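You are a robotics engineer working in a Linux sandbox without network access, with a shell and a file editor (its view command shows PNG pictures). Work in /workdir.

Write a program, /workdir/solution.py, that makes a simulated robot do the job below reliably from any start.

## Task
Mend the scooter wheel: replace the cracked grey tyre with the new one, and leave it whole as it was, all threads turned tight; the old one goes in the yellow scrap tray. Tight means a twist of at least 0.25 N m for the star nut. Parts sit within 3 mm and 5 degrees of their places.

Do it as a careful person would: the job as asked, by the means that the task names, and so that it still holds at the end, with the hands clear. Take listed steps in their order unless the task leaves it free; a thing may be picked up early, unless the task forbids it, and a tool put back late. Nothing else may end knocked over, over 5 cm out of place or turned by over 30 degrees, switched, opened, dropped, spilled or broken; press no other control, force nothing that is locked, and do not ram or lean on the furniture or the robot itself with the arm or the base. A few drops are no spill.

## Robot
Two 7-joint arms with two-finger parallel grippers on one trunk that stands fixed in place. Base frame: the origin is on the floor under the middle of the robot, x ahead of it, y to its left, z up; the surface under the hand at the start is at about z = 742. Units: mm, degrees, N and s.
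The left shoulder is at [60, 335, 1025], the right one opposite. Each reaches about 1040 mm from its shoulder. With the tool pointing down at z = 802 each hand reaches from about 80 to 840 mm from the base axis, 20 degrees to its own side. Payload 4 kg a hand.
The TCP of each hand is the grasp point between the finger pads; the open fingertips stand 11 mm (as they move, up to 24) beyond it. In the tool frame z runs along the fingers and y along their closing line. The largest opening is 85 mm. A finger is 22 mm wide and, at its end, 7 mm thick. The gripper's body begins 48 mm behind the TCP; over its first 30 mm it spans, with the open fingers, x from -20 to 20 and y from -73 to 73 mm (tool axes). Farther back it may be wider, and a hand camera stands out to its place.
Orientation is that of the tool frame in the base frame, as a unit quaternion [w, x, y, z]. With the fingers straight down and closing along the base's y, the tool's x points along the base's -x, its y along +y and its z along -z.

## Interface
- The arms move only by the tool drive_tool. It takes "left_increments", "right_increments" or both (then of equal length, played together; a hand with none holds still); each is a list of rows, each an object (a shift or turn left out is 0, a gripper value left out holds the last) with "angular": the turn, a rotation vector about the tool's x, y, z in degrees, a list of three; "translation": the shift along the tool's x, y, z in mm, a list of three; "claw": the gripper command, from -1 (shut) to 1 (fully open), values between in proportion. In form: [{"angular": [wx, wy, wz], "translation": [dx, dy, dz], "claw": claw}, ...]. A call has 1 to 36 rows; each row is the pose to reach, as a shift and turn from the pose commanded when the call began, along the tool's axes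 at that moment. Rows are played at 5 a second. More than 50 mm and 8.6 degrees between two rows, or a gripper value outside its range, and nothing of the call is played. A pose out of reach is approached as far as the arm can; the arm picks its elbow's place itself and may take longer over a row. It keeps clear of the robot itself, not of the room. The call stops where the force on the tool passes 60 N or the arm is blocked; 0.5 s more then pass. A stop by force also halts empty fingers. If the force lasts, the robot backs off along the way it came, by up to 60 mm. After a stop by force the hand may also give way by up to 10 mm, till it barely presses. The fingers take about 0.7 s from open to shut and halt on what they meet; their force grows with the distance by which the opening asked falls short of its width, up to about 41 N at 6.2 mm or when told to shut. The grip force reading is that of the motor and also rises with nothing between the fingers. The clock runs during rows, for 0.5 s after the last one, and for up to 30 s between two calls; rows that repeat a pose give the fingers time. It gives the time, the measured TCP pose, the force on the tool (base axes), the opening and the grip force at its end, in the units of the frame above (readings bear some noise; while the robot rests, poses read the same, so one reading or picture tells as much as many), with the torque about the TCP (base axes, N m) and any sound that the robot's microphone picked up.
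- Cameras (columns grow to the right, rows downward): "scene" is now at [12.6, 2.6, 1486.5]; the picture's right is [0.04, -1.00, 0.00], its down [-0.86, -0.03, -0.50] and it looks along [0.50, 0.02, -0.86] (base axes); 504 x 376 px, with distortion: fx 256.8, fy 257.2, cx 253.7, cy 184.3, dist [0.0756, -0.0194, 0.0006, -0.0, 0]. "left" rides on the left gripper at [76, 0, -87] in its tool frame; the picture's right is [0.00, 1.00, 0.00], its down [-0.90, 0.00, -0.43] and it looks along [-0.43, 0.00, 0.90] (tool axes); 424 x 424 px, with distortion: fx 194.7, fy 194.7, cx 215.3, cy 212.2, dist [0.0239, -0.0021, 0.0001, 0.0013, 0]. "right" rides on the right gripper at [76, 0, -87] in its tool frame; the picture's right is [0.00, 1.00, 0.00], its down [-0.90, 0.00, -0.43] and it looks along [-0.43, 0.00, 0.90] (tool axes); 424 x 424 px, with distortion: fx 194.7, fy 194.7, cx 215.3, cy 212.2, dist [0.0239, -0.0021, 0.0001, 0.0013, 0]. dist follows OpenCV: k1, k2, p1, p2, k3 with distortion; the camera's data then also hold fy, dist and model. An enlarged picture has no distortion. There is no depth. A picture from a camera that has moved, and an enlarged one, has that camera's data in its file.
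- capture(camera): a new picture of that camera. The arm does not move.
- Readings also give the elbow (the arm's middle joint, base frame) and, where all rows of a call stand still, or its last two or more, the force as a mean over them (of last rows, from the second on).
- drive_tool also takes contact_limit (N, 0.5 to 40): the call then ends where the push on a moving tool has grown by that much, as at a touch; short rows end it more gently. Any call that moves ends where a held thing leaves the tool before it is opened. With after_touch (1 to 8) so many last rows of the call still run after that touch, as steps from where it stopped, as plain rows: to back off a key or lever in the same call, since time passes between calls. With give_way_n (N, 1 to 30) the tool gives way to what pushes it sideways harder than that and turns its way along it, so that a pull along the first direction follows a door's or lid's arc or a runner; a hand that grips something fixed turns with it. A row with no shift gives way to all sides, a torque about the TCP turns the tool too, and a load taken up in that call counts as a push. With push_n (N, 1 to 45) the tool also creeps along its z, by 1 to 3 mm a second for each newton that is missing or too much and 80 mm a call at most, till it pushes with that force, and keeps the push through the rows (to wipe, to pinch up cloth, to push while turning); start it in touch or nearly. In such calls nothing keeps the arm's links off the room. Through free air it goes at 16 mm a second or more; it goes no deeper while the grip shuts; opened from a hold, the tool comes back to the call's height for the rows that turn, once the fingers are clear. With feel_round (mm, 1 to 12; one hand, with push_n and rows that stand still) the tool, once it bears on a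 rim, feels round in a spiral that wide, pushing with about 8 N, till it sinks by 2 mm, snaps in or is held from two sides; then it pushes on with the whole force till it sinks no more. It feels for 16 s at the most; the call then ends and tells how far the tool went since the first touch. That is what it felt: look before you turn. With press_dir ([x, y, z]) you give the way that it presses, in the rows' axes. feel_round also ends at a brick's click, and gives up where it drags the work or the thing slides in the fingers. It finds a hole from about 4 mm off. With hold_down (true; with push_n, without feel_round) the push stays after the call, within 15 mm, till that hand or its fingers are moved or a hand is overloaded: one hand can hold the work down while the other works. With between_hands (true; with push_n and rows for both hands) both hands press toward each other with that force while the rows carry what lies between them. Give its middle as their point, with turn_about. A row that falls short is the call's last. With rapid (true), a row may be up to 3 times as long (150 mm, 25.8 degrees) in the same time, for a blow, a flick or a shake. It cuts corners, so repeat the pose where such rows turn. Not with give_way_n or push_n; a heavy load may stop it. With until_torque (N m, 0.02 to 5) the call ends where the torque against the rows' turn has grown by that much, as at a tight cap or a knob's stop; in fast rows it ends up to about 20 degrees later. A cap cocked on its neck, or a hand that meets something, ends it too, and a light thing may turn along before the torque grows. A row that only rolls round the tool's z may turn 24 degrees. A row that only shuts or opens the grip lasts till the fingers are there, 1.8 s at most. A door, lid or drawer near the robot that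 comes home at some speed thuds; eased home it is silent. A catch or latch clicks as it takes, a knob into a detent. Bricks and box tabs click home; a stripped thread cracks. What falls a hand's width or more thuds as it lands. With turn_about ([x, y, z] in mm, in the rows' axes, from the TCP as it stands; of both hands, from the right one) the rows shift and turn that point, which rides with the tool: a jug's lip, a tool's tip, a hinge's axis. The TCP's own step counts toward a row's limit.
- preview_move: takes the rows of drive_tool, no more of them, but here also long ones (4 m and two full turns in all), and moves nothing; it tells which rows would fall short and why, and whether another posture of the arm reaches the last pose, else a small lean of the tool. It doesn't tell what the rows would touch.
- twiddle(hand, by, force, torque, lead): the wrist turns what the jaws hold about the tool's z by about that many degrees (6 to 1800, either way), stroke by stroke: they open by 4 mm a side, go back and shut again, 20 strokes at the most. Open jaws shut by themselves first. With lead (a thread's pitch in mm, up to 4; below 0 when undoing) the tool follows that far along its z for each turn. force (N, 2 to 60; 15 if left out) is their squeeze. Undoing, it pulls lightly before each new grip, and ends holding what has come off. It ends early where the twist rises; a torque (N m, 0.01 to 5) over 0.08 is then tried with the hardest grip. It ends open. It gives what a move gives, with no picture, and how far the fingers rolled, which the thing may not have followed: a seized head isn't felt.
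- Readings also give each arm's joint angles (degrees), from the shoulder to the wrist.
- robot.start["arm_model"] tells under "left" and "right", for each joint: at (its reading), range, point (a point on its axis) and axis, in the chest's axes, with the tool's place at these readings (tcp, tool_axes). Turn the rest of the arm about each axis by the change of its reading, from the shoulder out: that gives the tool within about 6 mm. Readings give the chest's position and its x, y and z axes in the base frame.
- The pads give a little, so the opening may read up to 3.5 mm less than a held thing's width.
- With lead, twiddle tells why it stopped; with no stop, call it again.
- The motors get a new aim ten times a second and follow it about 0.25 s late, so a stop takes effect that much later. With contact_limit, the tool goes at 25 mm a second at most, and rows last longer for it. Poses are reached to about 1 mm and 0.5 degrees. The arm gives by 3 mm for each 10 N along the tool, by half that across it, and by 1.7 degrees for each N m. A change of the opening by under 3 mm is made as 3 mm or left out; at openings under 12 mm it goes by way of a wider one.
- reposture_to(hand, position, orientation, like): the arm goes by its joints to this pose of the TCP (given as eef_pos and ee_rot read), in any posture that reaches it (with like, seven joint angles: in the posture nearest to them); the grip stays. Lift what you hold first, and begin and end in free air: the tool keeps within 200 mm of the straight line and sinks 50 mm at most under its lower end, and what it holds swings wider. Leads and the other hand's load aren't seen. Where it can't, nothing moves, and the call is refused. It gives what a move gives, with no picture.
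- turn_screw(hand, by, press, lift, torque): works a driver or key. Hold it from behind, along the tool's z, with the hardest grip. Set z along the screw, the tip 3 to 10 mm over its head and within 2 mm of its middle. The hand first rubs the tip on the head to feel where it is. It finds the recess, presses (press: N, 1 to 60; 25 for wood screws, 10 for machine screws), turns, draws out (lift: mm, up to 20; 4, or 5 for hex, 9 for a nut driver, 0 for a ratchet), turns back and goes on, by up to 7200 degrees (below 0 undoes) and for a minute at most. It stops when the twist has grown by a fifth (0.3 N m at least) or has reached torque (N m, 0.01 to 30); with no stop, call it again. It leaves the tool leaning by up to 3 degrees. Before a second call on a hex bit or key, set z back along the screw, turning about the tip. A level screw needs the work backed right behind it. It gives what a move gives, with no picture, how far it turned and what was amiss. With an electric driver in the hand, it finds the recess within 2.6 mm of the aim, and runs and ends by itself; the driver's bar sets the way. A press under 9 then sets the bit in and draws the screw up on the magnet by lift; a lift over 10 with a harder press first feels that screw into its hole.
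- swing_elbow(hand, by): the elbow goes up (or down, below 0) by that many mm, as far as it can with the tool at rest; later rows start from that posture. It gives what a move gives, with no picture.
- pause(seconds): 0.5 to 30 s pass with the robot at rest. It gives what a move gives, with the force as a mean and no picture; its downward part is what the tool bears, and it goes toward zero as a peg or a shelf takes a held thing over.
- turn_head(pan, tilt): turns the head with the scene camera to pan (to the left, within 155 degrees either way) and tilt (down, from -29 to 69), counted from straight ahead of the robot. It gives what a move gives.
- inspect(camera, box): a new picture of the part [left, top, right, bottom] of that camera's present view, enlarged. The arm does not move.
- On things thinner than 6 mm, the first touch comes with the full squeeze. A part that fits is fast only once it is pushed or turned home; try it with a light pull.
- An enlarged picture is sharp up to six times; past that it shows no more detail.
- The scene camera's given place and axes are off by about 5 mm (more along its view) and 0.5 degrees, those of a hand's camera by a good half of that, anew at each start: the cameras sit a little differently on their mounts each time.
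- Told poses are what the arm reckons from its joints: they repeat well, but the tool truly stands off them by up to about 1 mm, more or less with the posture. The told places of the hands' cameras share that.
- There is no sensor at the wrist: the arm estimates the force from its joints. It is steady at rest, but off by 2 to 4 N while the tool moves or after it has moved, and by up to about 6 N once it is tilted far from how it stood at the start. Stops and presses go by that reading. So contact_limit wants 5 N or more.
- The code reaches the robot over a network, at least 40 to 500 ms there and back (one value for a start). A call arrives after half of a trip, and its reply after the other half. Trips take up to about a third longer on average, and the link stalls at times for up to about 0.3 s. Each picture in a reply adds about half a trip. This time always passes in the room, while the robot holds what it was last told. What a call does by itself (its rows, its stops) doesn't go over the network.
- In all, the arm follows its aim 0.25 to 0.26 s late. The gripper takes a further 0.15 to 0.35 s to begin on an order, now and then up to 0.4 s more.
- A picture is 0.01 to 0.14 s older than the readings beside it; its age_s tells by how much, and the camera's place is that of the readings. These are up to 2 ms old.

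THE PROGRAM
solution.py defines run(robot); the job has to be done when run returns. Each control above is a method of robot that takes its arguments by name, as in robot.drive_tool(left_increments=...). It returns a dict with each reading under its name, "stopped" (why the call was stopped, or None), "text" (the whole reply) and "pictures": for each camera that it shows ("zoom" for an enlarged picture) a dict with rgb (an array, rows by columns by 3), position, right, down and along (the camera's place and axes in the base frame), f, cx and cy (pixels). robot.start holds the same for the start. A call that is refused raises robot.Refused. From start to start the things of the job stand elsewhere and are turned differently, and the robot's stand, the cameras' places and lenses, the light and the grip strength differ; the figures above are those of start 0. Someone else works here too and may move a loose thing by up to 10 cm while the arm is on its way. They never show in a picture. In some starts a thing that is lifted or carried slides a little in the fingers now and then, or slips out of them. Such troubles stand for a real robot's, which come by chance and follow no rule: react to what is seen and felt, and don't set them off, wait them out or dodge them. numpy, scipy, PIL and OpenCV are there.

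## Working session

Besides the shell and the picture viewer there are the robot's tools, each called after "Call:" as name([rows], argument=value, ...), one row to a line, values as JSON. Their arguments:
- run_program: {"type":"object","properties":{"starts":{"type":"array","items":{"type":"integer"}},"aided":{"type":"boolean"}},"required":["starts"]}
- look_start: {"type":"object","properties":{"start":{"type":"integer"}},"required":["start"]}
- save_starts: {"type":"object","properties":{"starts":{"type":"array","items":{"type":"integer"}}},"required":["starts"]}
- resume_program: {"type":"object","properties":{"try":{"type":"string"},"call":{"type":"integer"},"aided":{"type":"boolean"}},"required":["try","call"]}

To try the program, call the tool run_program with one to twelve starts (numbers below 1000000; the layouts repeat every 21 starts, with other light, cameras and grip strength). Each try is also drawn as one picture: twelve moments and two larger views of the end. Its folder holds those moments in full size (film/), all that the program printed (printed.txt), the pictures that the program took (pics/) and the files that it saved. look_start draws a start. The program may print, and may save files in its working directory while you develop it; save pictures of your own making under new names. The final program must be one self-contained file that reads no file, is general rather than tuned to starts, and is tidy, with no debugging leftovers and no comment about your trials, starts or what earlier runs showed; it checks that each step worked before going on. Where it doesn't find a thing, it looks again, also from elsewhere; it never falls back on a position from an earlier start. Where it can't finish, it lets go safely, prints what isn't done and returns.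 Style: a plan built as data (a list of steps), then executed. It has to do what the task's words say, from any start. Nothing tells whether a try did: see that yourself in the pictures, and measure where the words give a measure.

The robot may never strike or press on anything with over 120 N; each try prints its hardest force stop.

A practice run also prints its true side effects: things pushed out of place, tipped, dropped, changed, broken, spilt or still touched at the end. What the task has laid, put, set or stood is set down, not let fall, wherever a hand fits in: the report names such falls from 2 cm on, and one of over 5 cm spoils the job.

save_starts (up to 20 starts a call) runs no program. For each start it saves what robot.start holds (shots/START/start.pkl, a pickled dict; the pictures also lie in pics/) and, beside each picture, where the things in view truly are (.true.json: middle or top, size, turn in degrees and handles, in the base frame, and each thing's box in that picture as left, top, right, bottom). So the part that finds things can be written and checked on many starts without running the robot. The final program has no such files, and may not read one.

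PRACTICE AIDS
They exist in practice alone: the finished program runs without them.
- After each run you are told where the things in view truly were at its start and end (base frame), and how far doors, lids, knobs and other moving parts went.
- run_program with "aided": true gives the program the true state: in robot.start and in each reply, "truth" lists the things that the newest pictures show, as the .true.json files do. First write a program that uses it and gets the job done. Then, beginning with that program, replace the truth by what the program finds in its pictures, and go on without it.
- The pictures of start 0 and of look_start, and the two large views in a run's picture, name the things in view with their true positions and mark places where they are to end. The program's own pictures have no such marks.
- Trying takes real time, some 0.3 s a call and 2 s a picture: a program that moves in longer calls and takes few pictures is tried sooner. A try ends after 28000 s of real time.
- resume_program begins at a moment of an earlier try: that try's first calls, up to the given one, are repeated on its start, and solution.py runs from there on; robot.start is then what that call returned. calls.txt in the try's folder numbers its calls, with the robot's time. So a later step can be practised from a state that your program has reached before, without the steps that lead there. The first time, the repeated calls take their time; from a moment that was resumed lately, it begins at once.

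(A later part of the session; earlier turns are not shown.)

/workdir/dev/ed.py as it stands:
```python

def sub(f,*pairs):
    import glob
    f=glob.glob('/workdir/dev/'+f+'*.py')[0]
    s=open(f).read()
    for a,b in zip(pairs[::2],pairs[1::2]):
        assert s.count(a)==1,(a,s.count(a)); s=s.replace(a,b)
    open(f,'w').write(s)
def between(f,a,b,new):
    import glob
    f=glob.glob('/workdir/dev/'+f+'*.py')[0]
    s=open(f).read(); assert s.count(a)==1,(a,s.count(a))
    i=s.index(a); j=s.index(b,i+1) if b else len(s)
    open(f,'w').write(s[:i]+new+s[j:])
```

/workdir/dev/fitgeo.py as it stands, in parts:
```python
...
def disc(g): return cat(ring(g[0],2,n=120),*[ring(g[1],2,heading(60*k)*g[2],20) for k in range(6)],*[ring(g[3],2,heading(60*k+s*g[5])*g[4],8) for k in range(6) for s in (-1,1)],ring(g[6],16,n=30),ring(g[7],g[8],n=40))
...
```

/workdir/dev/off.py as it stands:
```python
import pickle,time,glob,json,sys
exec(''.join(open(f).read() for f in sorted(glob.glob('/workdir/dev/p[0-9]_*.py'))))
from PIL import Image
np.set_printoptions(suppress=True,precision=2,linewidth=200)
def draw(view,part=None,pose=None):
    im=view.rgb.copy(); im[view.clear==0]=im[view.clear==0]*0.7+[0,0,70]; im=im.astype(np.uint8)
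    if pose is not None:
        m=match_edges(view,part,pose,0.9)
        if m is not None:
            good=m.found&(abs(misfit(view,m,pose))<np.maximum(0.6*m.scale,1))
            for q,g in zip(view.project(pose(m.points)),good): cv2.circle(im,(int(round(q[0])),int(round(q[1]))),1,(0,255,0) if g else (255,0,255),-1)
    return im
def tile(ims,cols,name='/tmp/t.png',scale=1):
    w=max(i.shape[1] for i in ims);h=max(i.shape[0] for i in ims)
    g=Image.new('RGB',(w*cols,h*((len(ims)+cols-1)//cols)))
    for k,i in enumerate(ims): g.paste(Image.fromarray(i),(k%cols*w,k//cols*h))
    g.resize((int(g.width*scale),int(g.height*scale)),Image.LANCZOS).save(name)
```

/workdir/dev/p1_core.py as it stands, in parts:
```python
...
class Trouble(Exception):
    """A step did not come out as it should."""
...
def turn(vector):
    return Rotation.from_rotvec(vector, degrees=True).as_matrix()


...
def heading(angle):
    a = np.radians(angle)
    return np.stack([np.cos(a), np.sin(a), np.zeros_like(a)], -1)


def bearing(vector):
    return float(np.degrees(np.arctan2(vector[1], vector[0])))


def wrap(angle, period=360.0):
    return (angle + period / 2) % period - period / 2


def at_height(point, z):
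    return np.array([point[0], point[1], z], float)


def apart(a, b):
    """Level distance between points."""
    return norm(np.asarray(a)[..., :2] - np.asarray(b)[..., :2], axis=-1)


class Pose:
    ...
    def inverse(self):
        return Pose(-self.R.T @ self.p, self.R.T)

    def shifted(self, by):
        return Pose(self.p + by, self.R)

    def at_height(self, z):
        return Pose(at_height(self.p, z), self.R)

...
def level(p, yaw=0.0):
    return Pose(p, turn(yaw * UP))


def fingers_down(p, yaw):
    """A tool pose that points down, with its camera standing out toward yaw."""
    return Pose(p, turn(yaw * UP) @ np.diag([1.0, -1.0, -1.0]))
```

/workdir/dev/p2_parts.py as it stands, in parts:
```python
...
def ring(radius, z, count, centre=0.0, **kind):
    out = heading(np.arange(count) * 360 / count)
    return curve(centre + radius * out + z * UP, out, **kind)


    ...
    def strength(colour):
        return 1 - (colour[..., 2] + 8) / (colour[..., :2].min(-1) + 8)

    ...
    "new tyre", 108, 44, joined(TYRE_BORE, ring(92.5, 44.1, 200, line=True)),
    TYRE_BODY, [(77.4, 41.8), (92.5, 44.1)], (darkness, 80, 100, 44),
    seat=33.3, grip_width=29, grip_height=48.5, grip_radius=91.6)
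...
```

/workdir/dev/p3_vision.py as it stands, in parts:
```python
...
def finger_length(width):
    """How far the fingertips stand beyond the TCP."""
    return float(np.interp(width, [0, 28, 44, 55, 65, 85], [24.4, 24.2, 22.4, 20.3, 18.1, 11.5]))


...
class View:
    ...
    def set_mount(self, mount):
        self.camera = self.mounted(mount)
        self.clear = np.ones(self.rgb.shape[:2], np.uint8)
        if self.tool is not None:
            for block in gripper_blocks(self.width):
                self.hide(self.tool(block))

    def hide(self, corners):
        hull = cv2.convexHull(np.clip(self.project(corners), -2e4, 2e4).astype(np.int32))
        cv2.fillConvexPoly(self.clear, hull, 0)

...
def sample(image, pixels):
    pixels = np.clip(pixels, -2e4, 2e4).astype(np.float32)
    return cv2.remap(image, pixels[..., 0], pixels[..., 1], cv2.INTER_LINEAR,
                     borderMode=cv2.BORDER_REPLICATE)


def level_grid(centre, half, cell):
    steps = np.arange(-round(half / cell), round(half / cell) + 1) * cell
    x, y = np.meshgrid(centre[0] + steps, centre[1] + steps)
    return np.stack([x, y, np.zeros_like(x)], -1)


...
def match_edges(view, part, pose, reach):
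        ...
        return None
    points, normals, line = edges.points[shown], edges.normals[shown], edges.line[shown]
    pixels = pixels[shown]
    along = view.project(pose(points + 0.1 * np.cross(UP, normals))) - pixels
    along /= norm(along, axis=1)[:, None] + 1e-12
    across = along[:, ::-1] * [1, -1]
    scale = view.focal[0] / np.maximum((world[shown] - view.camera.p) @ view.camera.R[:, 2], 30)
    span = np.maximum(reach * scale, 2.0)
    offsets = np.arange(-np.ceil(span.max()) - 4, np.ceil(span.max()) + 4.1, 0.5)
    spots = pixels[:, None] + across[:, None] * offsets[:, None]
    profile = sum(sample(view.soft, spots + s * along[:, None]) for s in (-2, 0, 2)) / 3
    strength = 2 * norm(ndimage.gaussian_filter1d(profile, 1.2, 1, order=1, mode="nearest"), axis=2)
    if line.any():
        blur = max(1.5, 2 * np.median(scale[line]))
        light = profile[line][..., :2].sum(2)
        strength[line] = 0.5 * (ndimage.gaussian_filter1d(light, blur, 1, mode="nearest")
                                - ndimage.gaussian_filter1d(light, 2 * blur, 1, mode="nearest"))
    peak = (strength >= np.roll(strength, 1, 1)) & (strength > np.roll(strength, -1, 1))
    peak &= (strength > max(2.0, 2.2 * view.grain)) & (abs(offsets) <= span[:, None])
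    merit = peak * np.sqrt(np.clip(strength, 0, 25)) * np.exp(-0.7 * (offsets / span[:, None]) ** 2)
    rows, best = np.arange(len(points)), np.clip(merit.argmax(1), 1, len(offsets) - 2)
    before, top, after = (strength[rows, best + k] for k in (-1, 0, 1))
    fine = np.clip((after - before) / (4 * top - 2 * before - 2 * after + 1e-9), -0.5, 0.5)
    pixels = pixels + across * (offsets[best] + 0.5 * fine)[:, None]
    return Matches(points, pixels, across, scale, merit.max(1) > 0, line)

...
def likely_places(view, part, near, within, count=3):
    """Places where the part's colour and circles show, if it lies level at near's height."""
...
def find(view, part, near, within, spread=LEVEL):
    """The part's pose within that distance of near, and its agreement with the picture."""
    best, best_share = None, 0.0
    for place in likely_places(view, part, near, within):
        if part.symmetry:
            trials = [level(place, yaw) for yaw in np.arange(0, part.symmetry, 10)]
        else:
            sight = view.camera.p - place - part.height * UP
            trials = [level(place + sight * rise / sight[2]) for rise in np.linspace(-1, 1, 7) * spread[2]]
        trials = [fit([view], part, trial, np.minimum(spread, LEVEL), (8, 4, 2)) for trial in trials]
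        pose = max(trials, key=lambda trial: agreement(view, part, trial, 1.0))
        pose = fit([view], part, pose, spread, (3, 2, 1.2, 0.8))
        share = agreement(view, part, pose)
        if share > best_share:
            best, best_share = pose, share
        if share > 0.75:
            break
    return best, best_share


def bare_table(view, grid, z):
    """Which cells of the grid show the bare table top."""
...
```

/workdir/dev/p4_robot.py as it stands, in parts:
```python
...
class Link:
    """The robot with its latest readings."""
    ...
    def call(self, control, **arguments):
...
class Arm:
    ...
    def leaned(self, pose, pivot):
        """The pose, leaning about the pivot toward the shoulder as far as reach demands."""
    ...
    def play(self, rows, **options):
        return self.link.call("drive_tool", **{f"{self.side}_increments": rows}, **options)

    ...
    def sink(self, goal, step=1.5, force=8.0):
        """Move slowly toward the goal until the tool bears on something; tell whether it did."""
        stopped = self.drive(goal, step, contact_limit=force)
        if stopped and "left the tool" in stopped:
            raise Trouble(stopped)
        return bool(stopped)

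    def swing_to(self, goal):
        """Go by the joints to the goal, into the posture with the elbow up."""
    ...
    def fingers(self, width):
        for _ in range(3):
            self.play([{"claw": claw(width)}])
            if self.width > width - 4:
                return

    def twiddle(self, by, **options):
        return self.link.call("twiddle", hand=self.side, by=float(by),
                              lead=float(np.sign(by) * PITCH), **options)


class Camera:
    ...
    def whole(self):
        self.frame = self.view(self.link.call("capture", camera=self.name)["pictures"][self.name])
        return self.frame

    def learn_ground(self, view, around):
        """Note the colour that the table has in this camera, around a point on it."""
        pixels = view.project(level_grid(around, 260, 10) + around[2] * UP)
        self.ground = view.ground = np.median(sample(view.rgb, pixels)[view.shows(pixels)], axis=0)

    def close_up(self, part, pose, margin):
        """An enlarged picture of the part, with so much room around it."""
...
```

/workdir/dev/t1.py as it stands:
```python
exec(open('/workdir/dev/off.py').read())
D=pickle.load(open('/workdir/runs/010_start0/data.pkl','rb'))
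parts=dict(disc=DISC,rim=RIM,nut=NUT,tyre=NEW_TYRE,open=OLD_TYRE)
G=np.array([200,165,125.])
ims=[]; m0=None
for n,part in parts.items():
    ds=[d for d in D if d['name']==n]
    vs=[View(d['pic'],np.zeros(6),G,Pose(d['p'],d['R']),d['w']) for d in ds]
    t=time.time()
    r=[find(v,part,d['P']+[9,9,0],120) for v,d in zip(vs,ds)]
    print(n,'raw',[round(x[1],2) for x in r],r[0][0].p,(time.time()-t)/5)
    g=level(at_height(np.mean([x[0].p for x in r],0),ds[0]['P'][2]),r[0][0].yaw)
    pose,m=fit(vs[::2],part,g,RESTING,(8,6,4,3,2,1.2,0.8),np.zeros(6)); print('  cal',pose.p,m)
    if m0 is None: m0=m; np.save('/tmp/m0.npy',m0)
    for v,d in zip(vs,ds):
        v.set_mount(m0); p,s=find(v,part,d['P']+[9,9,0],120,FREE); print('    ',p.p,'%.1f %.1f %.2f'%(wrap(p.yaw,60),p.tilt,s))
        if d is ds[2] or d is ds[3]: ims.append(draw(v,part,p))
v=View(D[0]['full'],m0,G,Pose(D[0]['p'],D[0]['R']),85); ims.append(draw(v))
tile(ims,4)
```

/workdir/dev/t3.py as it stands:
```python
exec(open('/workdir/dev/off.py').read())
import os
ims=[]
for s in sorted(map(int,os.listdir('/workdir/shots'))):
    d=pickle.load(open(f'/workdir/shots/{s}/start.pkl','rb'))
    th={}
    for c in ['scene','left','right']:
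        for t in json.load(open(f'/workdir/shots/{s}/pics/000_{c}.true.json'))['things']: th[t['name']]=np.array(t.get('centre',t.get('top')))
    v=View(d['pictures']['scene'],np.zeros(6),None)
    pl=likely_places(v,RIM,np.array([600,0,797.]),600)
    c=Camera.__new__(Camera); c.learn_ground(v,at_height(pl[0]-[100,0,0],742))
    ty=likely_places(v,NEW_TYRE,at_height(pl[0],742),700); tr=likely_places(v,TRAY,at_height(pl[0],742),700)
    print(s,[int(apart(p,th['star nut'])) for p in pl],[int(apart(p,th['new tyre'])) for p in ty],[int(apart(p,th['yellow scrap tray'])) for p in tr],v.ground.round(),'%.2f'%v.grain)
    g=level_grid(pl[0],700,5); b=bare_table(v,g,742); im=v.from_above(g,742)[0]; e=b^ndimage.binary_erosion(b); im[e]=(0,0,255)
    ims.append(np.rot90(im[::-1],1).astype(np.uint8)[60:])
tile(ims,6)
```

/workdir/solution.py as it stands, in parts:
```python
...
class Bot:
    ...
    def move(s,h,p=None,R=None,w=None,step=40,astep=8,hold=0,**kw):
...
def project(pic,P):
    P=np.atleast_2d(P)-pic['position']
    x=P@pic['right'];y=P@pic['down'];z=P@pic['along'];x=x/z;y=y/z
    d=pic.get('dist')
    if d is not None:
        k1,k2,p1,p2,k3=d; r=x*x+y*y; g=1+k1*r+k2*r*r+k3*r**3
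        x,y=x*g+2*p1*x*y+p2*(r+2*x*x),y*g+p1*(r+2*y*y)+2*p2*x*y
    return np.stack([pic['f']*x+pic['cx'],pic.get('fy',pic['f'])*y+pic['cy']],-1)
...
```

View /tmp/t.png

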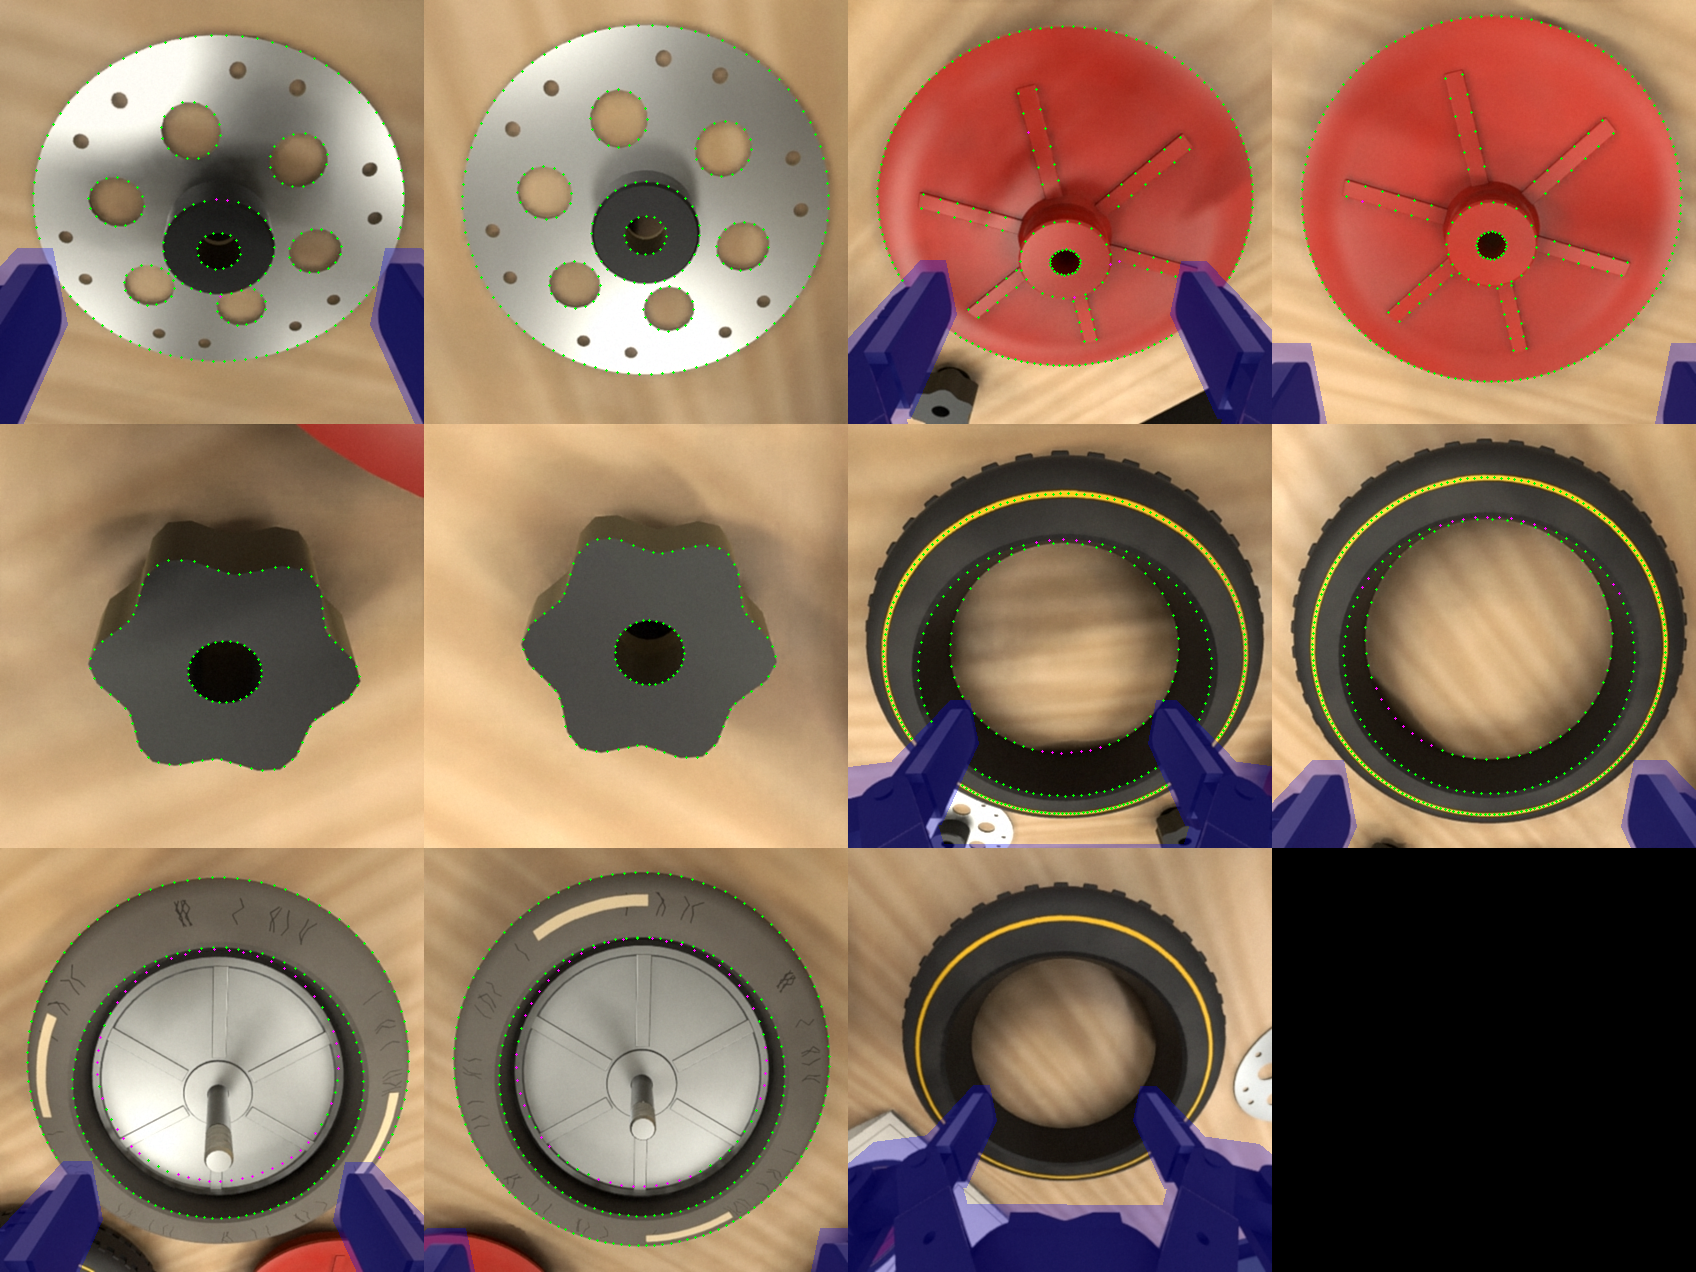

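```bash
cd /workdir/dev && python - <<'E'
from ed import *
between('p3','    if line.any():','    peak = (','''    if line.any():
        flank = int(max(4, 5 * np.median(scale[line])))
        light = ndimage.gaussian_filter1d(profile[line][..., :2].sum(2), flank / 3.5, 1, mode="nearest")
        padded = np.pad(light, ((0, 0), (flank, flank)), mode="edge")
        strength[line] = 0.3 * (light - np.maximum(padded[:, :-2 * flank], padded[:, 2 * flank:]))
''')
sub('p3','''offsets = np.arange(-np.ceil(span.max()) - 4, np.ceil(span.max()) + 4.1, 0.5)''','''limit = np.ceil(span.max() + 3 + 2 * scale.max() * line.any())
    offsets = np.arange(-limit, limit + 0.1, 0.5)''',
'''            sight = view.camera.p - place - part.height * UP
            trials = [level(place + sight * rise / sight[2]) for rise in np.linspace(-1, 1, 7) * spread[2]]
''','''            trials = [level(place + 7 * heading(angle)) for angle in range(0, 360, 90)] + [level(place)]
''','np.minimum(spread, LEVEL), (8, 4, 2))','np.minimum(spread, LEVEL), reaches)','''    best, best_share = None, 0.0
''','''    best, best_share = None, 0.0
    reaches = (14, 9, 5, 2.5) if part.radius > 100 else (7, 4, 2)
''')
sub('p2','(darkness, 80, 100, 44)','(darkness, 80, 102, 28)')
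E
python t1.py | grep -A1 raw; python t3.py | cut -c1-70 | awk '{printf "%s | ", $0} NR%2==0 {print ""}' | head -8
cat > p5_job.py <<'E'

# ---------------------------------------------------------------- the job

SURE = 0.55          # the agreement from which a part counts as seen
TIGHT = 0.5          # N m, with a margin over what the task asks
USUAL_TABLE = 742.0  # only to aim the first look; the table's height is then measured
MAP_CELL = 5.0


class Workshop:
    """What is known of the table, and the ways to move the hands over it."""

    def __init__(self, robot):
        self.link = Link(robot)
        self.arms = [Arm(self.link, side) for side in ("left", "right")]
        self.eye = {arm: Camera(self.link, arm.side, arm) for arm in self.arms}
        self.head = Camera(self.link, "scene")
        self.table = USUAL_TABLE
        self.axle = None       # its foot on the table
        self.fitter = None     # the arm that works at the axle
        self.busy = None       # the arm that is out over the table
        self.poses = {}        # where each thing was seen last
        self.first_yaw = {}    # how the parts were turned on the wheel
        self.grid = self.room = self.air = None

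    # ---- places

    def seat(self, part):
        return level(self.axle + part.seat * UP, self.first_yaw.get(part, 0.0))

    def on_axle(self, part):
        return apart(self.poses[part].p, self.axle) < (70 if part.grip_radius else 5)

    def seated(self, part):
        pose = self.poses[part]
        off = pose.p - self.seat(part).p
        return apart(off, [0, 0]) < 3 and abs(off[2]) < 2 and pose.tilt < 2.5

    def obstacles(self, without=None):
        """Upright cylinders (foot, radius, top) around everything on the table."""
        found = [(self.axle, 8, self.table + AXLE_TOP), (self.axle, 115, self.table + 15)]
        for part, pose in self.poses.items():
            if part is not without:
                top = max(pose(ring(part.radius, z, 12).points)[:, 2].max() for z in (0, part.height))
                found.append((pose(part.height / 2 * UP), part.radius, top))
        return found

    def lookup(self, chart, points):
        index = np.round((points[..., :2] - self.grid[0, 0, :2]) / MAP_CELL).astype(int)
        index = np.clip(index, 0, len(chart) - 1)
        return chart[index[..., 1], index[..., 0]]

    def free_spot(self, part, arms):
        """A spot of bare table near the wheel, with room around it, that these arms reach."""
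        size = max(part.radius, 45)
        gap = self.room + 15 - size
        for other, pose in self.poses.items():
            if other not in (part, TRAY):
                gap = np.minimum(gap, apart(self.grid, pose.p) - max(other.radius, 45) - size)
        gap = np.minimum(gap, apart(self.grid, self.axle) - 115 - size)
        cost = apart(self.grid, self.axle) + 4 * np.maximum(60 - gap, 0)
        cost[gap < 20] = np.inf
        for arm in arms:
            stretch = arm.stretch(self.grid) - part.grip_radius
            cost += 3 * np.maximum(abs(stretch - 470) - 110, 0)
            cost[(stretch < 290) | (stretch > 680)] = np.inf
        if not np.isfinite(cost.min()):
            raise Trouble(f"no room on the table for the {part.name}")
        return at_height(self.grid[np.unravel_index(cost.argmin(), cost.shape)], self.table)

    # ---- moving about

    def rest_pose(self, arm):
        shoulder = arm.model.shoulder
        p = at_height(shoulder + [200, np.sign(shoulder[1]) * 240, 0], self.table + 330)
        return fingers_down(p, arm.azimuth(p))

    def withdraw(self):
        arm, self.busy = self.busy, None
        if arm:
            p = at_height(arm.model.shoulder + 380 * heading(arm.azimuth(arm.pose.p)), self.table + 260)
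            self.travel(arm, fingers_down(p, arm.azimuth(p)), claim=False)
            arm.move(self.rest_pose(arm), step=48, within=20)

    def waypoints(self, start, end, radius):
        """The way from start to end, bent toward the robot if it passes something unknown."""
        if self.air is not None:
            wanted = min(radius + 20, self.lookup(self.air, np.array([start, end])).min() - 10)
            for bend in range(0, 300, 40):
                middle = (start + end) / 2 - bend * heading(bearing(self.axle))
                line = np.vstack([np.linspace(start, middle, 20), np.linspace(middle, end, 20)])
                if self.lookup(self.air, line).min() >= wanted:
                    return [start, middle, end] if bend else [start, end]
        return [start, end]

    def travel(self, arm, goal, within=4.0, claim=True):
        """Go over everything on the table to the goal, with whatever the hand holds."""
        if claim and self.busy is not arm:
            self.withdraw()
            self.busy = arm
        start = arm.pose
        lowest = arm.hold.p if arm.part else 25 * UP
        radius = max(arm.part.radius if arm.part else 0, 55)
        way = self.waypoints(start(lowest), goal(lowest), radius)
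        line = np.vstack([np.linspace(a, b, 30) for a, b in zip(way, way[1:])])
        floor = max([self.table + 20] + [top + 10 for foot, size, top in self.obstacles(arm.part)
                                         if apart(line, foot).min() < size + radius + 15])

        def raised(pose):
            pose = pose.shifted(max(floor - pose(lowest)[2], 0) * UP)
            return arm.leaned(pose, pose(lowest))

        step = 25 if arm.part else 45
        if start(lowest)[2] < floor - 4:
            arm.move(raised(start), step)
        for point in way[1:-1]:
            arm.move(raised(start.shifted(point - start(lowest))), step, within=20)
        if goal(lowest)[2] < floor - 1:
            arm.move(raised(goal), step)
        arm.move(arm.leaned(goal, goal(lowest)), step, within)

    # ---- looking

    def hover(self, arm, part, wrist=0.0, rise=0.0):
        """Bring the hand over the place where the part was seen, as near as it reaches."""
        near = self.poses[part].p
        z = max([near[2] + part.height + 0.5 * part.radius] +
                [top + 35 for foot, size, top in self.obstacles() if apart(near, foot) < size + 70]) + rise
        for back in range(0, 400, 10):
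            p = at_height(near - back * heading(arm.azimuth(near)), z)
            pose = fingers_down(p, arm.azimuth(p) - wrist)
            if arm.reaches(pose):
                return self.travel(arm, pose, within=0.99)
        raise Trouble(f"the {part.name} is out of the {arm.side} hand's reach")

    def glance(self, camera, part, margin=15.0, spread=FREE):
        """Look closely at where the part should be; note its pose if it is there."""
        expected = self.poses[part]
        view = camera.close_up(part, expected, margin)
        pose = fit([view], part, expected, spread)
        share = agreement(view, part, pose)
        if share < 0.75:
            other, other_share = find(view, part, expected.p, 2 * margin, spread)
            if other_share > share:
                pose, share = other, other_share
        if share < SURE:
            return None
        self.note(part, pose)
        return view

    def note(self, part, pose):
        """Of the turns that look alike, keep the one nearest to the last."""
        if part.symmetry and part in self.poses:
            lobes = round(wrap(self.poses[part].yaw - pose.yaw) / part.symmetry)
            pose = pose @ level(np.zeros(3), lobes * part.symmetry)
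        self.poses[part] = pose

    def scan(self, camera, part, near, within):
        """Search the camera's whole view for the part; note its pose if it is there."""
        view, before = camera.whole(), self.poses.get(part)
        camera.learn_ground(view, at_height(near, self.table))
        heights = [near[2]] + [self.table] * (abs(near[2] - self.table) > 10)
        for z in heights:
            for place in likely_places(view, part, at_height(near, z), within):
                pose, share = find(camera.close_up(part, level(place), 25), part, place, 40, FREE)
                if share >= SURE:
                    self.note(part, pose)
                    return True
        return False

    def scan_from_head(self, part, near):
        self.withdraw()
        for aside, ahead in ((0, 0), (30, -100), (-30, -100), (0, 200)):
            sight = near - self.head.frame.camera.p
            tilt = np.degrees(np.arctan2(-sight[2], apart(sight, [0, 0]) + ahead))
            self.link.call("turn_head", pan=bearing(sight) + aside, tilt=float(min(tilt, 68)))
            if self.scan(self.head, part, near, 650):
                return
        raise Trouble(f"the {part.name} is not to be found")

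    def locate(self, arm, part, wrist=0.0):
        """Find the part with the hand's camera, looking wider and from elsewhere if need be."""
        camera = self.eye[arm]
        for rise, turned in ((0, wrist), (70, 90 if wrist <= 0 else -90)):
            self.hover(arm, part, turned, rise)
            if camera.ground is not None and self.glance(camera, part):
                return
            if self.scan(camera, part, self.poses[part].p, 200):
                return
        self.scan_from_head(part, self.poses[part].p)
        raise Trouble(f"the {part.name} was not where it had been")

    def views_around(self, arm, part):
        """Pictures of the part with the wrist turned three ways, and its mean pose in them."""
        views, places = [], []
        for wrist, rise in ((-115, 0), (115, 0), (0, 50), (0, 0)):
            self.hover(arm, part, wrist, rise)
            view = self.glance(self.eye[arm], part, 20)
            if view is None:
                raise Trouble(f"the {part.name} got out of sight while it was measured")
            views.append(view)
            places.append(self.poses[part].p)
        return views, places

    def calibrate(self, arm, part, views, places, z):
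        """Find the error of the hand camera's mount from views of a part at a known height."""
        axes = [view.told.R for view in views]
        system = np.vstack([np.hstack([np.eye(3)[:, :2], -R]) for R in axes])
        x = np.linalg.lstsq(system, np.concatenate([p - z * UP for p in places]), rcond=None)[0]
        mount = self.eye[arm].mount + np.r_[x[2:], 0, 0, 0]
        for view in views:
            view.set_mount(mount)
        guess = level([x[0], x[1], z], self.poses[part].yaw)
        pose, mount = fit(views, part, guess, RESTING, (2.5, 1.5, 1, 0.8), mount)
        if norm(mount[:3]) > 25 or min(agreement(view, part, pose) for view in views) < SURE:
            raise Trouble(f"the views of the {part.name} disagree")
        self.eye[arm].mount, self.eye[arm].calibrated = mount, True
        self.poses[part] = pose

    def check_hold(self, arm):
        """Make sure that the part is still in the fingers, and see how it sits there."""
        part = arm.part
        self.poses[part] = arm.pose @ arm.hold
        if abs(arm.width - part.grip_width) > 6:
            raise Trouble(f"the {part.name} is no longer held")
        view = self.glance(self.eye[arm], part, 8)
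        if view is None:
            raise Trouble(f"the {part.name} sits askew in the fingers")
        arm.hold = view.tool.inverse() @ self.poses[part]


class Job(Workshop):
    """The steps of the repair."""

    def find_wheel(self):
        for arm in self.arms:
            arm.swing_to(self.rest_pose(arm))
        for pan in (0, 35, -35):
            self.link.call("turn_head", pan=pan, tilt=54)
            view = self.head.whole()
            for place in likely_places(view, RIM, 600 * heading(pan) + (self.table + RIM.seat) * UP, 600):
                self.head.learn_ground(view, at_height(0.85 * place, self.table))
                place = at_height(place, self.table + DISC.seat)
                pose, share = find(self.head.close_up(DISC, level(place), 50), DISC, place, 50, RESTING)
                if share >= 0.4:
                    self.poses[DISC], self.axle = pose, at_height(pose.p, self.table)
                    self.poses[NUT], self.head_saw = self.seat(NUT).shifted(12 * UP), pose.p
                    self.fitter = min(self.arms, key=lambda arm: arm.stretch(self.axle))
                    return
        raise Trouble("the wheel is not to be found")

    def measure_wheel(self):
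        """Find the axle by sight and the height by a touch of the brake disc."""
        arm = self.fitter
        self.locate(arm, DISC)
        views, places = self.views_around(arm, DISC)
        middle = np.mean([places[0], places[1], places[3]], axis=0)
        touch = fingers_down(middle + (DISC_PLATE + finger_length(85)) * UP, arm.azimuth(middle))
        arm.move(touch.shifted(28 * UP), step=15)
        if not arm.sink(touch.shifted(-20 * UP)):
            raise Trouble("the brake disc was not felt")
        self.calibrate(arm, DISC, views, places, arm.pose.p[2] - finger_length(85) - DISC_PLATE)
        self.axle = self.poses[DISC].p - DISC.seat * UP
        self.table = self.axle[2]
        self.first_yaw[DISC] = self.poses[DISC].yaw
        for part in (NUT, RIM, OLD_TYRE, INNER_RIM):
            self.poses[part] = self.seat(part)
        camera = self.head.frame.told
        sight = (self.head_saw - camera.p) / norm(self.head_saw - camera.p)
        error = self.poses[DISC].p - self.head_saw
        self.head.mount = np.r_[(error - sight * (error @ sight)) @ camera.R, 0, 0, 0]

    def survey(self):
        """Find the new tyre and the tray, and chart the bare table and the open air over it."""
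        for part in (TRAY, NEW_TYRE):
            self.scan_from_head(part, at_height(0.85 * self.axle, self.table))
        view = self.head.frame
        self.grid = level_grid(self.axle, 700, MAP_CELL)
        bare = bare_table(view, self.grid, self.table)
        for part, pose in self.poses.items():
            outline = ring(part.radius + 25, 0, 24).points
            if part is TRAY:
                outline = (part.radius + 35) * heading(np.arange(45, 360, 90))
            outline = pose(outline)
            view.hide(np.vstack([outline + part.height * UP, outline + (self.table - pose.p[2]) * UP]))
        pixels = view.project(self.grid + self.table * UP)
        known = sample(view.clear, pixels) == 0
        self.room = ndimage.distance_transform_edt(bare) * MAP_CELL
        self.air = ndimage.distance_transform_edt(ndimage.binary_fill_holes(bare | known)) * MAP_CELL

    # ---- taking

    def grip(self, arm, part, pose):
        """The tool pose that grips the part at that pose: a tyre by its near wall, else the hub."""
        upright = turn(np.cross(pose.R[:, 2], UP) * pose.tilt / max(np.sin(np.radians(pose.tilt)), 1e-6))
        plane, azimuth = Pose(pose.p, upright.T), arm.azimuth(pose.p)
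        yaw = azimuth
        if part.grip_radius:
            yaw = azimuth - 90 * np.sign(arm.model.shoulder[1])
        elif part is NUT:
            yaw = azimuth + wrap(pose.yaw - azimuth, 60)
        return plane @ fingers_down(part.grip_height * UP - part.grip_radius * heading(azimuth), yaw)

    def serves(self, arm, part, place):
        """Whether the arm reaches the part at that place, high enough to clear what is there."""
        rise = AXLE_TOP + 15 if apart(place, self.axle) < 150 else 70
        return arm.reaches(self.grip(arm, part, level(at_height(place, self.table + rise))))

    def settled(self, part):
        """The part's pose, put level and at the known height where it rests on table or seat."""
        pose = self.poses[part]
        rest = self.table + (part.seat if self.on_axle(part) else 0)
        if pose.tilt < 3 and abs(pose.p[2] - rest) < 1.5:
            return level(at_height(pose.p, rest), pose.yaw)
        return pose

    def straddle(self, arm, part):
        """Put the open fingers around the part, looking again at every stage of the way."""
        camera = self.eye[arm]
        arm.fingers(85)
        self.locate(arm, part, arm.wrist(self.grip(arm, part, self.poses[part])))
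        if not camera.calibrated:
            z = self.table + (part.seat if self.on_axle(part) else 0)
            self.calibrate(arm, part, *self.views_around(arm, part), z)
        opening = part.grip_width + 26
        clear = part.height + finger_length(opening) + 8 - part.grip_height
        grip = self.grip(arm, part, self.settled(part))
        arm.fingers(opening)
        self.travel(arm, grip @ Pose(-clear * UP), within=0.99)
        for _ in range(2):
            before = self.poses[part]
            if not self.glance(camera, part) or apart(before.p, self.poses[part].p) > 6:
                raise Trouble(f"the {part.name} has moved")
            grip = self.grip(arm, part, self.settled(part))
            if arm.sink(grip, step=4, force=10) and norm(arm.pose.p - grip.p) > 2:
                raise Trouble(f"the fingers met something beside the {part.name}")
        arm.move(grip, within=0.7)

    def take(self, arm, part):
        """Grip the part and raise it until it hangs free."""
        self.straddle(arm, part)
        threaded = self.on_axle(part)
        if threaded and part is RIM:
            self.first_yaw.setdefault(RIM, self.poses[RIM].yaw)
        hold = arm.pose.inverse() @ self.settled(part)
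        if threaded and part is NUT:
            hold = self.unscrew(arm)
        else:
            arm.fingers(0)
        if abs(arm.width - part.grip_width) > 5:
            raise Trouble(f"the fingers did not close on the {part.name}")
        arm.part, arm.hold = part, hold
        rise = self.table + AXLE_TOP + 10 - (arm.pose @ hold).p[2] if threaded else 20
        start = arm.pose
        for height in (max(rise - 25, 0), rise - 10, rise):
            goal = start.shifted(height * UP)
            if height == rise or not arm.reaches(start.shifted(rise * UP)):
                arm.move(arm.leaned(goal, goal(hold.p)), step=5, contact_limit=35)
        self.check_hold(arm)

    def unscrew(self, arm):
        """Turn the nut until it comes off; give its pose in the fingers."""
        for _ in range(8):
            reply = arm.twiddle(-1080, torque=1.5)
            if "come off" in (reply["stopped"] or ""):
                nut = level(at_height(self.axle, arm.pose.p[2] - NUT.grip_height), arm.pose.yaw)
                return arm.pose.inverse() @ nut
            if arm.width < NUT.grip_width - 6:
                break
        raise Trouble("the star nut did not come off in the fingers")

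    # ---- putting

    def carrying(self, arm, place):
        """The tool pose that holds the part level at that place, turned as it should be."""
        part, hold = arm.part, arm.hold
        wanted = self.grip(arm, part, level(place)).yaw
        yaw = wanted - hold.inverse().yaw
        if part in self.first_yaw:
            yaw += wrap(self.first_yaw[part] - yaw, 360 if abs(wrap(self.first_yaw[part] - yaw)) < 130 else 60)
        return level(place, yaw) @ hold.inverse()

    def let_go(self, arm):
        part = arm.part
        self.poses[part] = arm.pose @ arm.hold
        arm.part = arm.hold = None
        arm.fingers(part.grip_width + 14)
        arm.move(arm.pose.shifted(30 * UP), step=15)

    def set_down(self, arm, place):
        part = arm.part
        self.travel(arm, self.carrying(arm, place + 20 * UP))
        self.check_hold(arm)
        goal = self.carrying(arm, place)
        if not (arm.sink(goal.shifted(5 * UP), step=4) or arm.sink(goal.shifted(-6 * UP))):
            raise Trouble(f"the {part.name} did not come to rest")
        if arm.pose.p[2] > goal.p[2] + 4:
            raise Trouble(f"something is in the way of the {part.name}")
        self.let_go(arm)

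    def line_up(self, arm, z, axle):
        """Hold the part's bore over the axle with its underside at z, checked by the camera."""
        place = at_height(axle, z)
        self.travel(arm, self.carrying(arm, place), within=0.99)
        for _ in range(4):
            self.check_hold(arm)
            if norm(self.poses[arm.part].p - place) < 0.7:
                break
            arm.move(arm.leaned(self.carrying(arm, place), place), step=5, within=0.5)

    def lower(self, arm, z, axle, step, force=10.0):
        """Lower the held part along the axle toward z; give the height that its underside got to."""
        place = at_height(axle, z)
        arm.sink(arm.leaned(self.carrying(arm, place), place), step, force)
        return (arm.pose @ arm.hold).p[2]

    def slide_on(self, arm):
        """Thread the held part on the axle and down to its seat."""
        part = arm.part
        entry = self.table + (INNER_RIM.seat + INNER_RIM.height if part.grip_radius else AXLE_TOP)
        seat = self.table + part.seat
        for shift in [np.zeros(3), *(1.6 * heading(np.arange(0, 360, 90)))]:
            self.line_up(arm, entry + 6, self.axle + shift)
            if self.lower(arm, entry - 8, self.axle + shift, 1.5) < entry - 4:
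                break
        else:
            raise Trouble(f"the {part.name} did not go on")
        if self.lower(arm, seat + 4, self.axle, 3, 15) > seat + 7 or self.lower(arm, seat - 4, self.axle, 1.5) > seat + 3:
            raise Trouble(f"the {part.name} stuck on its way down")
        self.let_go(arm)

    def start_nut(self, arm):
        """Set the held nut on the axle's end and turn it until its thread has caught."""
        top = self.table + AXLE_TOP
        self.line_up(arm, top + 6, self.axle)
        back = turn((arm.wrist(arm.pose) + 140) * UP)
        nut = arm.pose @ arm.hold
        arm.move(Pose(nut.p, back @ nut.R) @ arm.hold.inverse(), within=0.5)
        self.check_hold(arm)
        yaw = self.poses[NUT].yaw
        arm.move(level(at_height(self.axle, top + 4), yaw) @ arm.hold.inverse(), within=0.5)
        arm.sink(level(at_height(self.axle, top - 5), yaw) @ arm.hold.inverse(), step=1)
        for _ in range(2):
            arm.play([{"angular": [0, 0, 8.0 * k]} for k in range(1, 18)], push_n=7,
                     turn_about=arm.hold.p.tolist())
        if not arm.sink(arm.pose.shifted(8 * UP), step=1, force=12):
            raise Trouble("the nut's thread did not catch")
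        arm.part = arm.hold = None

    def tighten(self):
        arm = self.fitter
        for _ in range(6):
            reply = arm.twiddle(1080, torque=TIGHT)
            if reply["stopped"]:
                break
        arm.move(arm.pose.shifted(30 * UP))

    def shift(self, part, goal):
        """Take the part from wherever it is to the table, the tray or the wheel."""
        for _ in range(2):
            arms = [self.fitter]
            if part.grip_radius:
                target = self.poses[TRAY].p if goal == "tray" else self.axle
                ends = [self.poses[part].p, target]
                arms = [arm for arm in self.arms if all(self.serves(arm, part, p) for p in ends)]
                arms = (sorted(arms, key=lambda arm: arm is not self.fitter)[:1]
                        or [min(self.arms, key=lambda arm: arm.stretch(p)) for p in ends])
            arm, relay = arms[0], arms[0] is not arms[-1]
            self.take(arm, part)
            if relay or goal == "table":
                self.set_down(arm, self.free_spot(part, arms))
            elif goal == "tray":
                self.set_down(arm, at_height(self.poses[TRAY].p, self.table + TRAY_FLOOR))
            elif part is NUT:
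                return self.start_nut(arm)
            else:
                self.slide_on(arm)
            self.locate(arm, part, arm.wrist(arm.pose))
            if not relay:
                break
        if goal == "wheel" and not self.seated(part):
            raise Trouble(f"the {part.name} does not sit in its place")

    def recover(self):
        """After a trouble: put down what is still held, and free the fingers."""
        arm = self.busy
        if arm is None:
            return
        if arm.part and abs(arm.width - arm.part.grip_width) < 6:
            self.set_down(arm, self.free_spot(arm.part, [arm]))
        elif arm.part:
            self.poses[arm.part] = level(at_height((arm.pose @ arm.hold).p, self.table))
        arm.part = arm.hold = None


Step = namedtuple("Step", "aim action arguments")

PLAN = [
    Step("find the wheel", Job.find_wheel, ()),
    Step("measure the wheel", Job.measure_wheel, ()),
    Step("survey the table", Job.survey, ()),
    Step("take off the star nut", Job.shift, (NUT, "table")),
    Step("take off the brake disc", Job.shift, (DISC, "table")),
    Step("take off the outer rim half", Job.shift, (RIM, "table")),
    Step("put the cracked tyre in the scrap tray", Job.shift, (OLD_TYRE, "tray")),
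    Step("fit the new tyre", Job.shift, (NEW_TYRE, "wheel")),
    Step("refit the outer rim half", Job.shift, (RIM, "wheel")),
    Step("refit the brake disc", Job.shift, (DISC, "wheel")),
    Step("start the star nut", Job.shift, (NUT, "wheel")),
    Step("tighten the star nut", Job.tighten, ()),
    Step("clear the hands", Job.withdraw, ()),
]
ATTEMPTS = 4


def run(robot):
    job = Job(robot)
    for index, step in enumerate(PLAN):
        for _ in range(ATTEMPTS):
            try:
                job.recover()
                step.action(job, *step.arguments)
                print("done:", step.aim)
                break
            except Trouble as trouble:
                print(f"trouble ({step.aim}): {trouble}")
        else:
            print("not done:", "; ".join(step.aim for step in PLAN[index:]))
            return
E
cat > harness.py <<'E'

# ======== development harness (not part of the final program)
import pickle as _pk, builtins as _b, sys as _sys
_log=open('log.txt','w'); _rec=[]; _n=[0]; _truth={}; _jobs=[]; _short=[]
def _L(*a): _b.print(*a,file=_log,flush=True)
def print(*a):
    _L('#####',*a); s=' '.join(map(str,a))
    if not s.startswith('done:'): _b.print('@%d'%_n[0],s[:150])
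    if _jobs:
        j=_jobs[0]
        def pp(p): return None if p is None else (p.p,p.R)
        _pk.dump(dict(n=_n[0],msg=s,table=j.table,axle=j.axle,fitter=j.fitter and j.fitter.side,busy=j.busy and j.busy.side,poses={k.name:pp(v) for k,v in j.poses.items()},first_yaw={k.name:v for k,v in j.first_yaw.items()},
            maps=[None if m is None else m.astype(np.float32) for m in (j.room,j.air)],cams={c.name:(c.mount,c.calibrated,c.ground) for c in [j.head,*j.eye.values()]},held={a.side:(a.part and a.part.name,pp(a.hold)) for a in j.arms}),open('state_%04d.pkl'%_n[0],'wb'))
np.set_printoptions(suppress=True,precision=2,linewidth=200)
def _who(k=2):
    f=_sys._getframe(k); out=[]
    while f and f.f_code.co_name not in ('run','_run'):
        if not f.f_code.co_name.startswith('_') and f.f_code.co_name not in('play','drive','view'): out.append(f.f_code.co_name)
        f=f.f_back
    return '/'.join(out[:3][::-1])
_call0=Link.call
def _call(self,control,**a):
    try: o=_call0(self,control,**a)
    except Trouble as e:
        _L('REFUSED',e); raise
    _n[0]+=1
    for t in o.get('truth') or []:
        if 'centre' in t: _truth[t['name']]=(t,_n[0])
    h=a.get('hand') or ('left' if 'left_increments' in a else 'right' if 'right_increments' in a else None)
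    if h and h+'_eef_pos' in o:
        w,x,y,z=o[h+'_ee_rot']; P=Pose(o[h+'_eef_pos'],Rotation.from_quat([x,y,z,w]).as_matrix()); J=o[h+'_joint angles']
        ex=[l.split('; the commanded')[0] for l in o['text'].split('\n') if not l.startswith(('t:','left_','right_','chest','head','left joints','right joints'))]
        _L(_n[0],'t%.0f'%o['t'],_who(),h[0],o[h+'_eef_pos'],'yaw %.1f tilt %.1f'%(P.yaw,180-P.tilt),'F',o[h+'_force'],'Tz',o[h+'_torque'][2],'w',o[h+'_width'],'g',o[h+'_grip_force'],'J347 %.0f %.0f %.0f'%(J[2],J[3],J[6]),*ex)
    return o
Link.call=_call
_view0=Camera.view
def _view(self,picture):
    v=_view0(self,picture); v.n=_n[0]
    _rec.append(dict(n=_n[0],who=_who(),pic=dict(picture),cam=self.name,mount=self.mount.copy(),ground=self.ground,tool=v.tool and (v.tool.p,v.tool.R),width=v.width,truth={k:t for k,(t,n) in _truth.items() if n==_n[0]},fits=[]))
    return v
Camera.view=_view
_ag0=agreement
def agreement(view,part,pose,within=0.6):
    s=_ag0(view,part,pose,within)
    if within==0.6 and hasattr(view,'n'):
        t,n=_truth.get(part.name,(None,0)); e=''
        if t and n==view.n: e='ERR %s true %s yaw %s tilt %s'%((pose(part.height/2*UP)-t['centre']).round(1),t['centre'],t['yaw'],t['tilt'])
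        _L('   ',view.n,_who(),part.name,pose.p,'yaw %.1f tilt %.1f share %.2f'%(pose.yaw,pose.tilt,s),e)
        for r in _rec:
            if r['n']==view.n: r['fits'].append((part.name,pose.p,pose.R,s))
    return s
_init0=Workshop.__init__
def _init(self,robot):
    _init0(self,robot); _jobs.append(self)
    if RESUME:
        import base64,zlib
        s=_pk.loads(zlib.decompress(base64.b64decode(RESUME))); parts={p.name:p for p in globals().values() if isinstance(p,Part)}; arms={a.side:a for a in self.arms}
        _n[0]=s['n']; self.table=s['table']; self.axle=s['axle']; self.fitter=arms.get(s['fitter']); self.busy=arms.get(s['busy'])
        self.poses={parts[k]:Pose(*v) for k,v in s['poses'].items()}; self.first_yaw={parts[k]:v for k,v in s['first_yaw'].items()}
        self.room,self.air=s['maps']; self.grid=level_grid(self.axle,700,MAP_CELL)
        for c in [self.head,*self.eye.values()]: c.mount,c.calibrated,c.ground=s['cams'][c.name]
        for k,(p,h) in s['held'].items(): arms[k].part=parts.get(p); arms[k].hold=h and Pose(*h)
Workshop.__init__=_init
_run=run
def run(robot):
    import time; t0=time.process_time()
    try: _run(robot)
    finally:
        _pk.dump(_rec,open('views.pkl','wb'))
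        if _jobs: _L('mounts',[c.mount for c in _jobs[0].eye.values()],'cpu',time.process_time()-t0)
RESUME=None
E
cat > build.py <<'E'
import glob,sys,base64,zlib
s=''.join(open(f).read() for f in sorted(glob.glob('/workdir/dev/p[0-9]_*.py')))
a=sys.argv[1:]
if a[:1]!=['final']:
    s+=open('/workdir/dev/harness.py').read()
    if a[:1]==['resume']:
        f=glob.glob('/workdir/runs/%03d_*/state_%04d.pkl'%(int(a[1]),int(a[2])))[0]
        s+='RESUME=%r\nPLAN=PLAN[%s]\n'%(base64.b64encode(zlib.compress(open(f,'rb').read())),a[3]); a=a[4:]
    for f in a: s+=open(f).read()
open('/workdir/solution.py','w').write(s); compile(s,'solution.py','exec')
E
python build.py
```

```text
disc raw [np.float64(0.97), np.float64(1.0), np.float64(0.99), np.float64(1.0), np.float64(1.0)] [347.64 416.45 750.01] 0.16927080154418944
  cal [350.42 420.27 742.03] [-1.55  0.58  8.88  0.05 -0.1  -0.02]
--
rim raw [np.float64(0.97), np.float64(0.93), np.float64(0.98), np.float64(1.0), np.float64(0.97)] [395.85  49.65 749.81] 0.14181842803955078
  cal [400.38  49.38 742.07] [-1.52  0.51  8.78  0.05 -0.07 -0.01]
--
nut raw [np.float64(1.0), np.float64(1.0), np.float64(1.0), np.float64(1.0), np.float64(1.0)] [319.6  153.   749.57] 0.11838827133178711
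  cal [323.89 153.85 742.06] [-1.67  0.53  8.54  0.05 -0.04  0.  ]
--
tyre raw [np.float64(0.92), np.float64(0.94), np.float64(0.91), np.float64(0.94), np.float64(0.96)] [517.24 291.17 749.87] 0.2116319179534912
  cal [521.14 293.81 742.01] [-1.55 -0.02  8.96 -0.15 -0.07 -0.04]
--
open raw [np.float64(0.8), np.float64(0.84), np.float64(0.79), np.float64(0.84), np.float64(0.8)] [655.38  44.11 783.  ] 0.14467406272888184
  cal [659.88  44.79 775.09] [-1.61 -0.82  8.86 -0.31 -0.09 -0.01]
0 [7, 50, 459] [9, 303, 314] [11, 88, 81] [142. 114.  83.] 0.68 | 1 [9, 42, 223] [6, 263, 325] [19, 74, 93] [152. 115.  75.] 0.68 | 
2 [8, 49, 304] [6, 321, 823] [6, 87, 87] [122.  95.  59.] 0.80 | 3 [10, 259] [13, 303, 701] [26, 113, 108] [102.  87.  61.] 0.67 | 
4 [9, 42, 445] [5, 386, 49] [4, 89, 88] [152. 129.  92.] 0.64 | 5 [4, 47, 45] [6, 302, 48] [6, 89, 95] [148. 128.  85.] 0.65 | 
6 [12, 499, 233] [11, 304, 767] [9, 94, 94] [123. 103.  95.] 0.59 | 7 [8, 501, 51] [15, 386, 449] [24, 73, 78] [156. 133.  88.] 0.91 | 
8 [7, 482, 298] [4, 317, 905] [9, 83, 87] [156. 119.  70.] 0.57 | 9 [13, 477] [0, 366, 355] [9, 88, 82] [112.  99.  61.] 0.56 | 
10 [21, 485, 394] [20, 298, 166] [22, 74, 106] [127. 107.  69.] 0.75 | 11 [4, 40, 286] [10, 353, 702] [70, 100, 161] [178. 149. 105.] 0.78 | 
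12 [14, 41] [1, 357, 244] [9, 101, 100] [177. 152.  90.] 0.82 | 13 [4, 47, 44] [7, 387, 365] [21, 94, 115] [130.  98.  50.] 0.80 | 
14 [11, 34, 244] [9, 398, 526] [13, 93, 81] [184. 162.  83.] 0.67 | 15 [17, 248, 194] [11, 346, 152] [17, 109, 75] [175. 130.  98.] 0.59 | 
```

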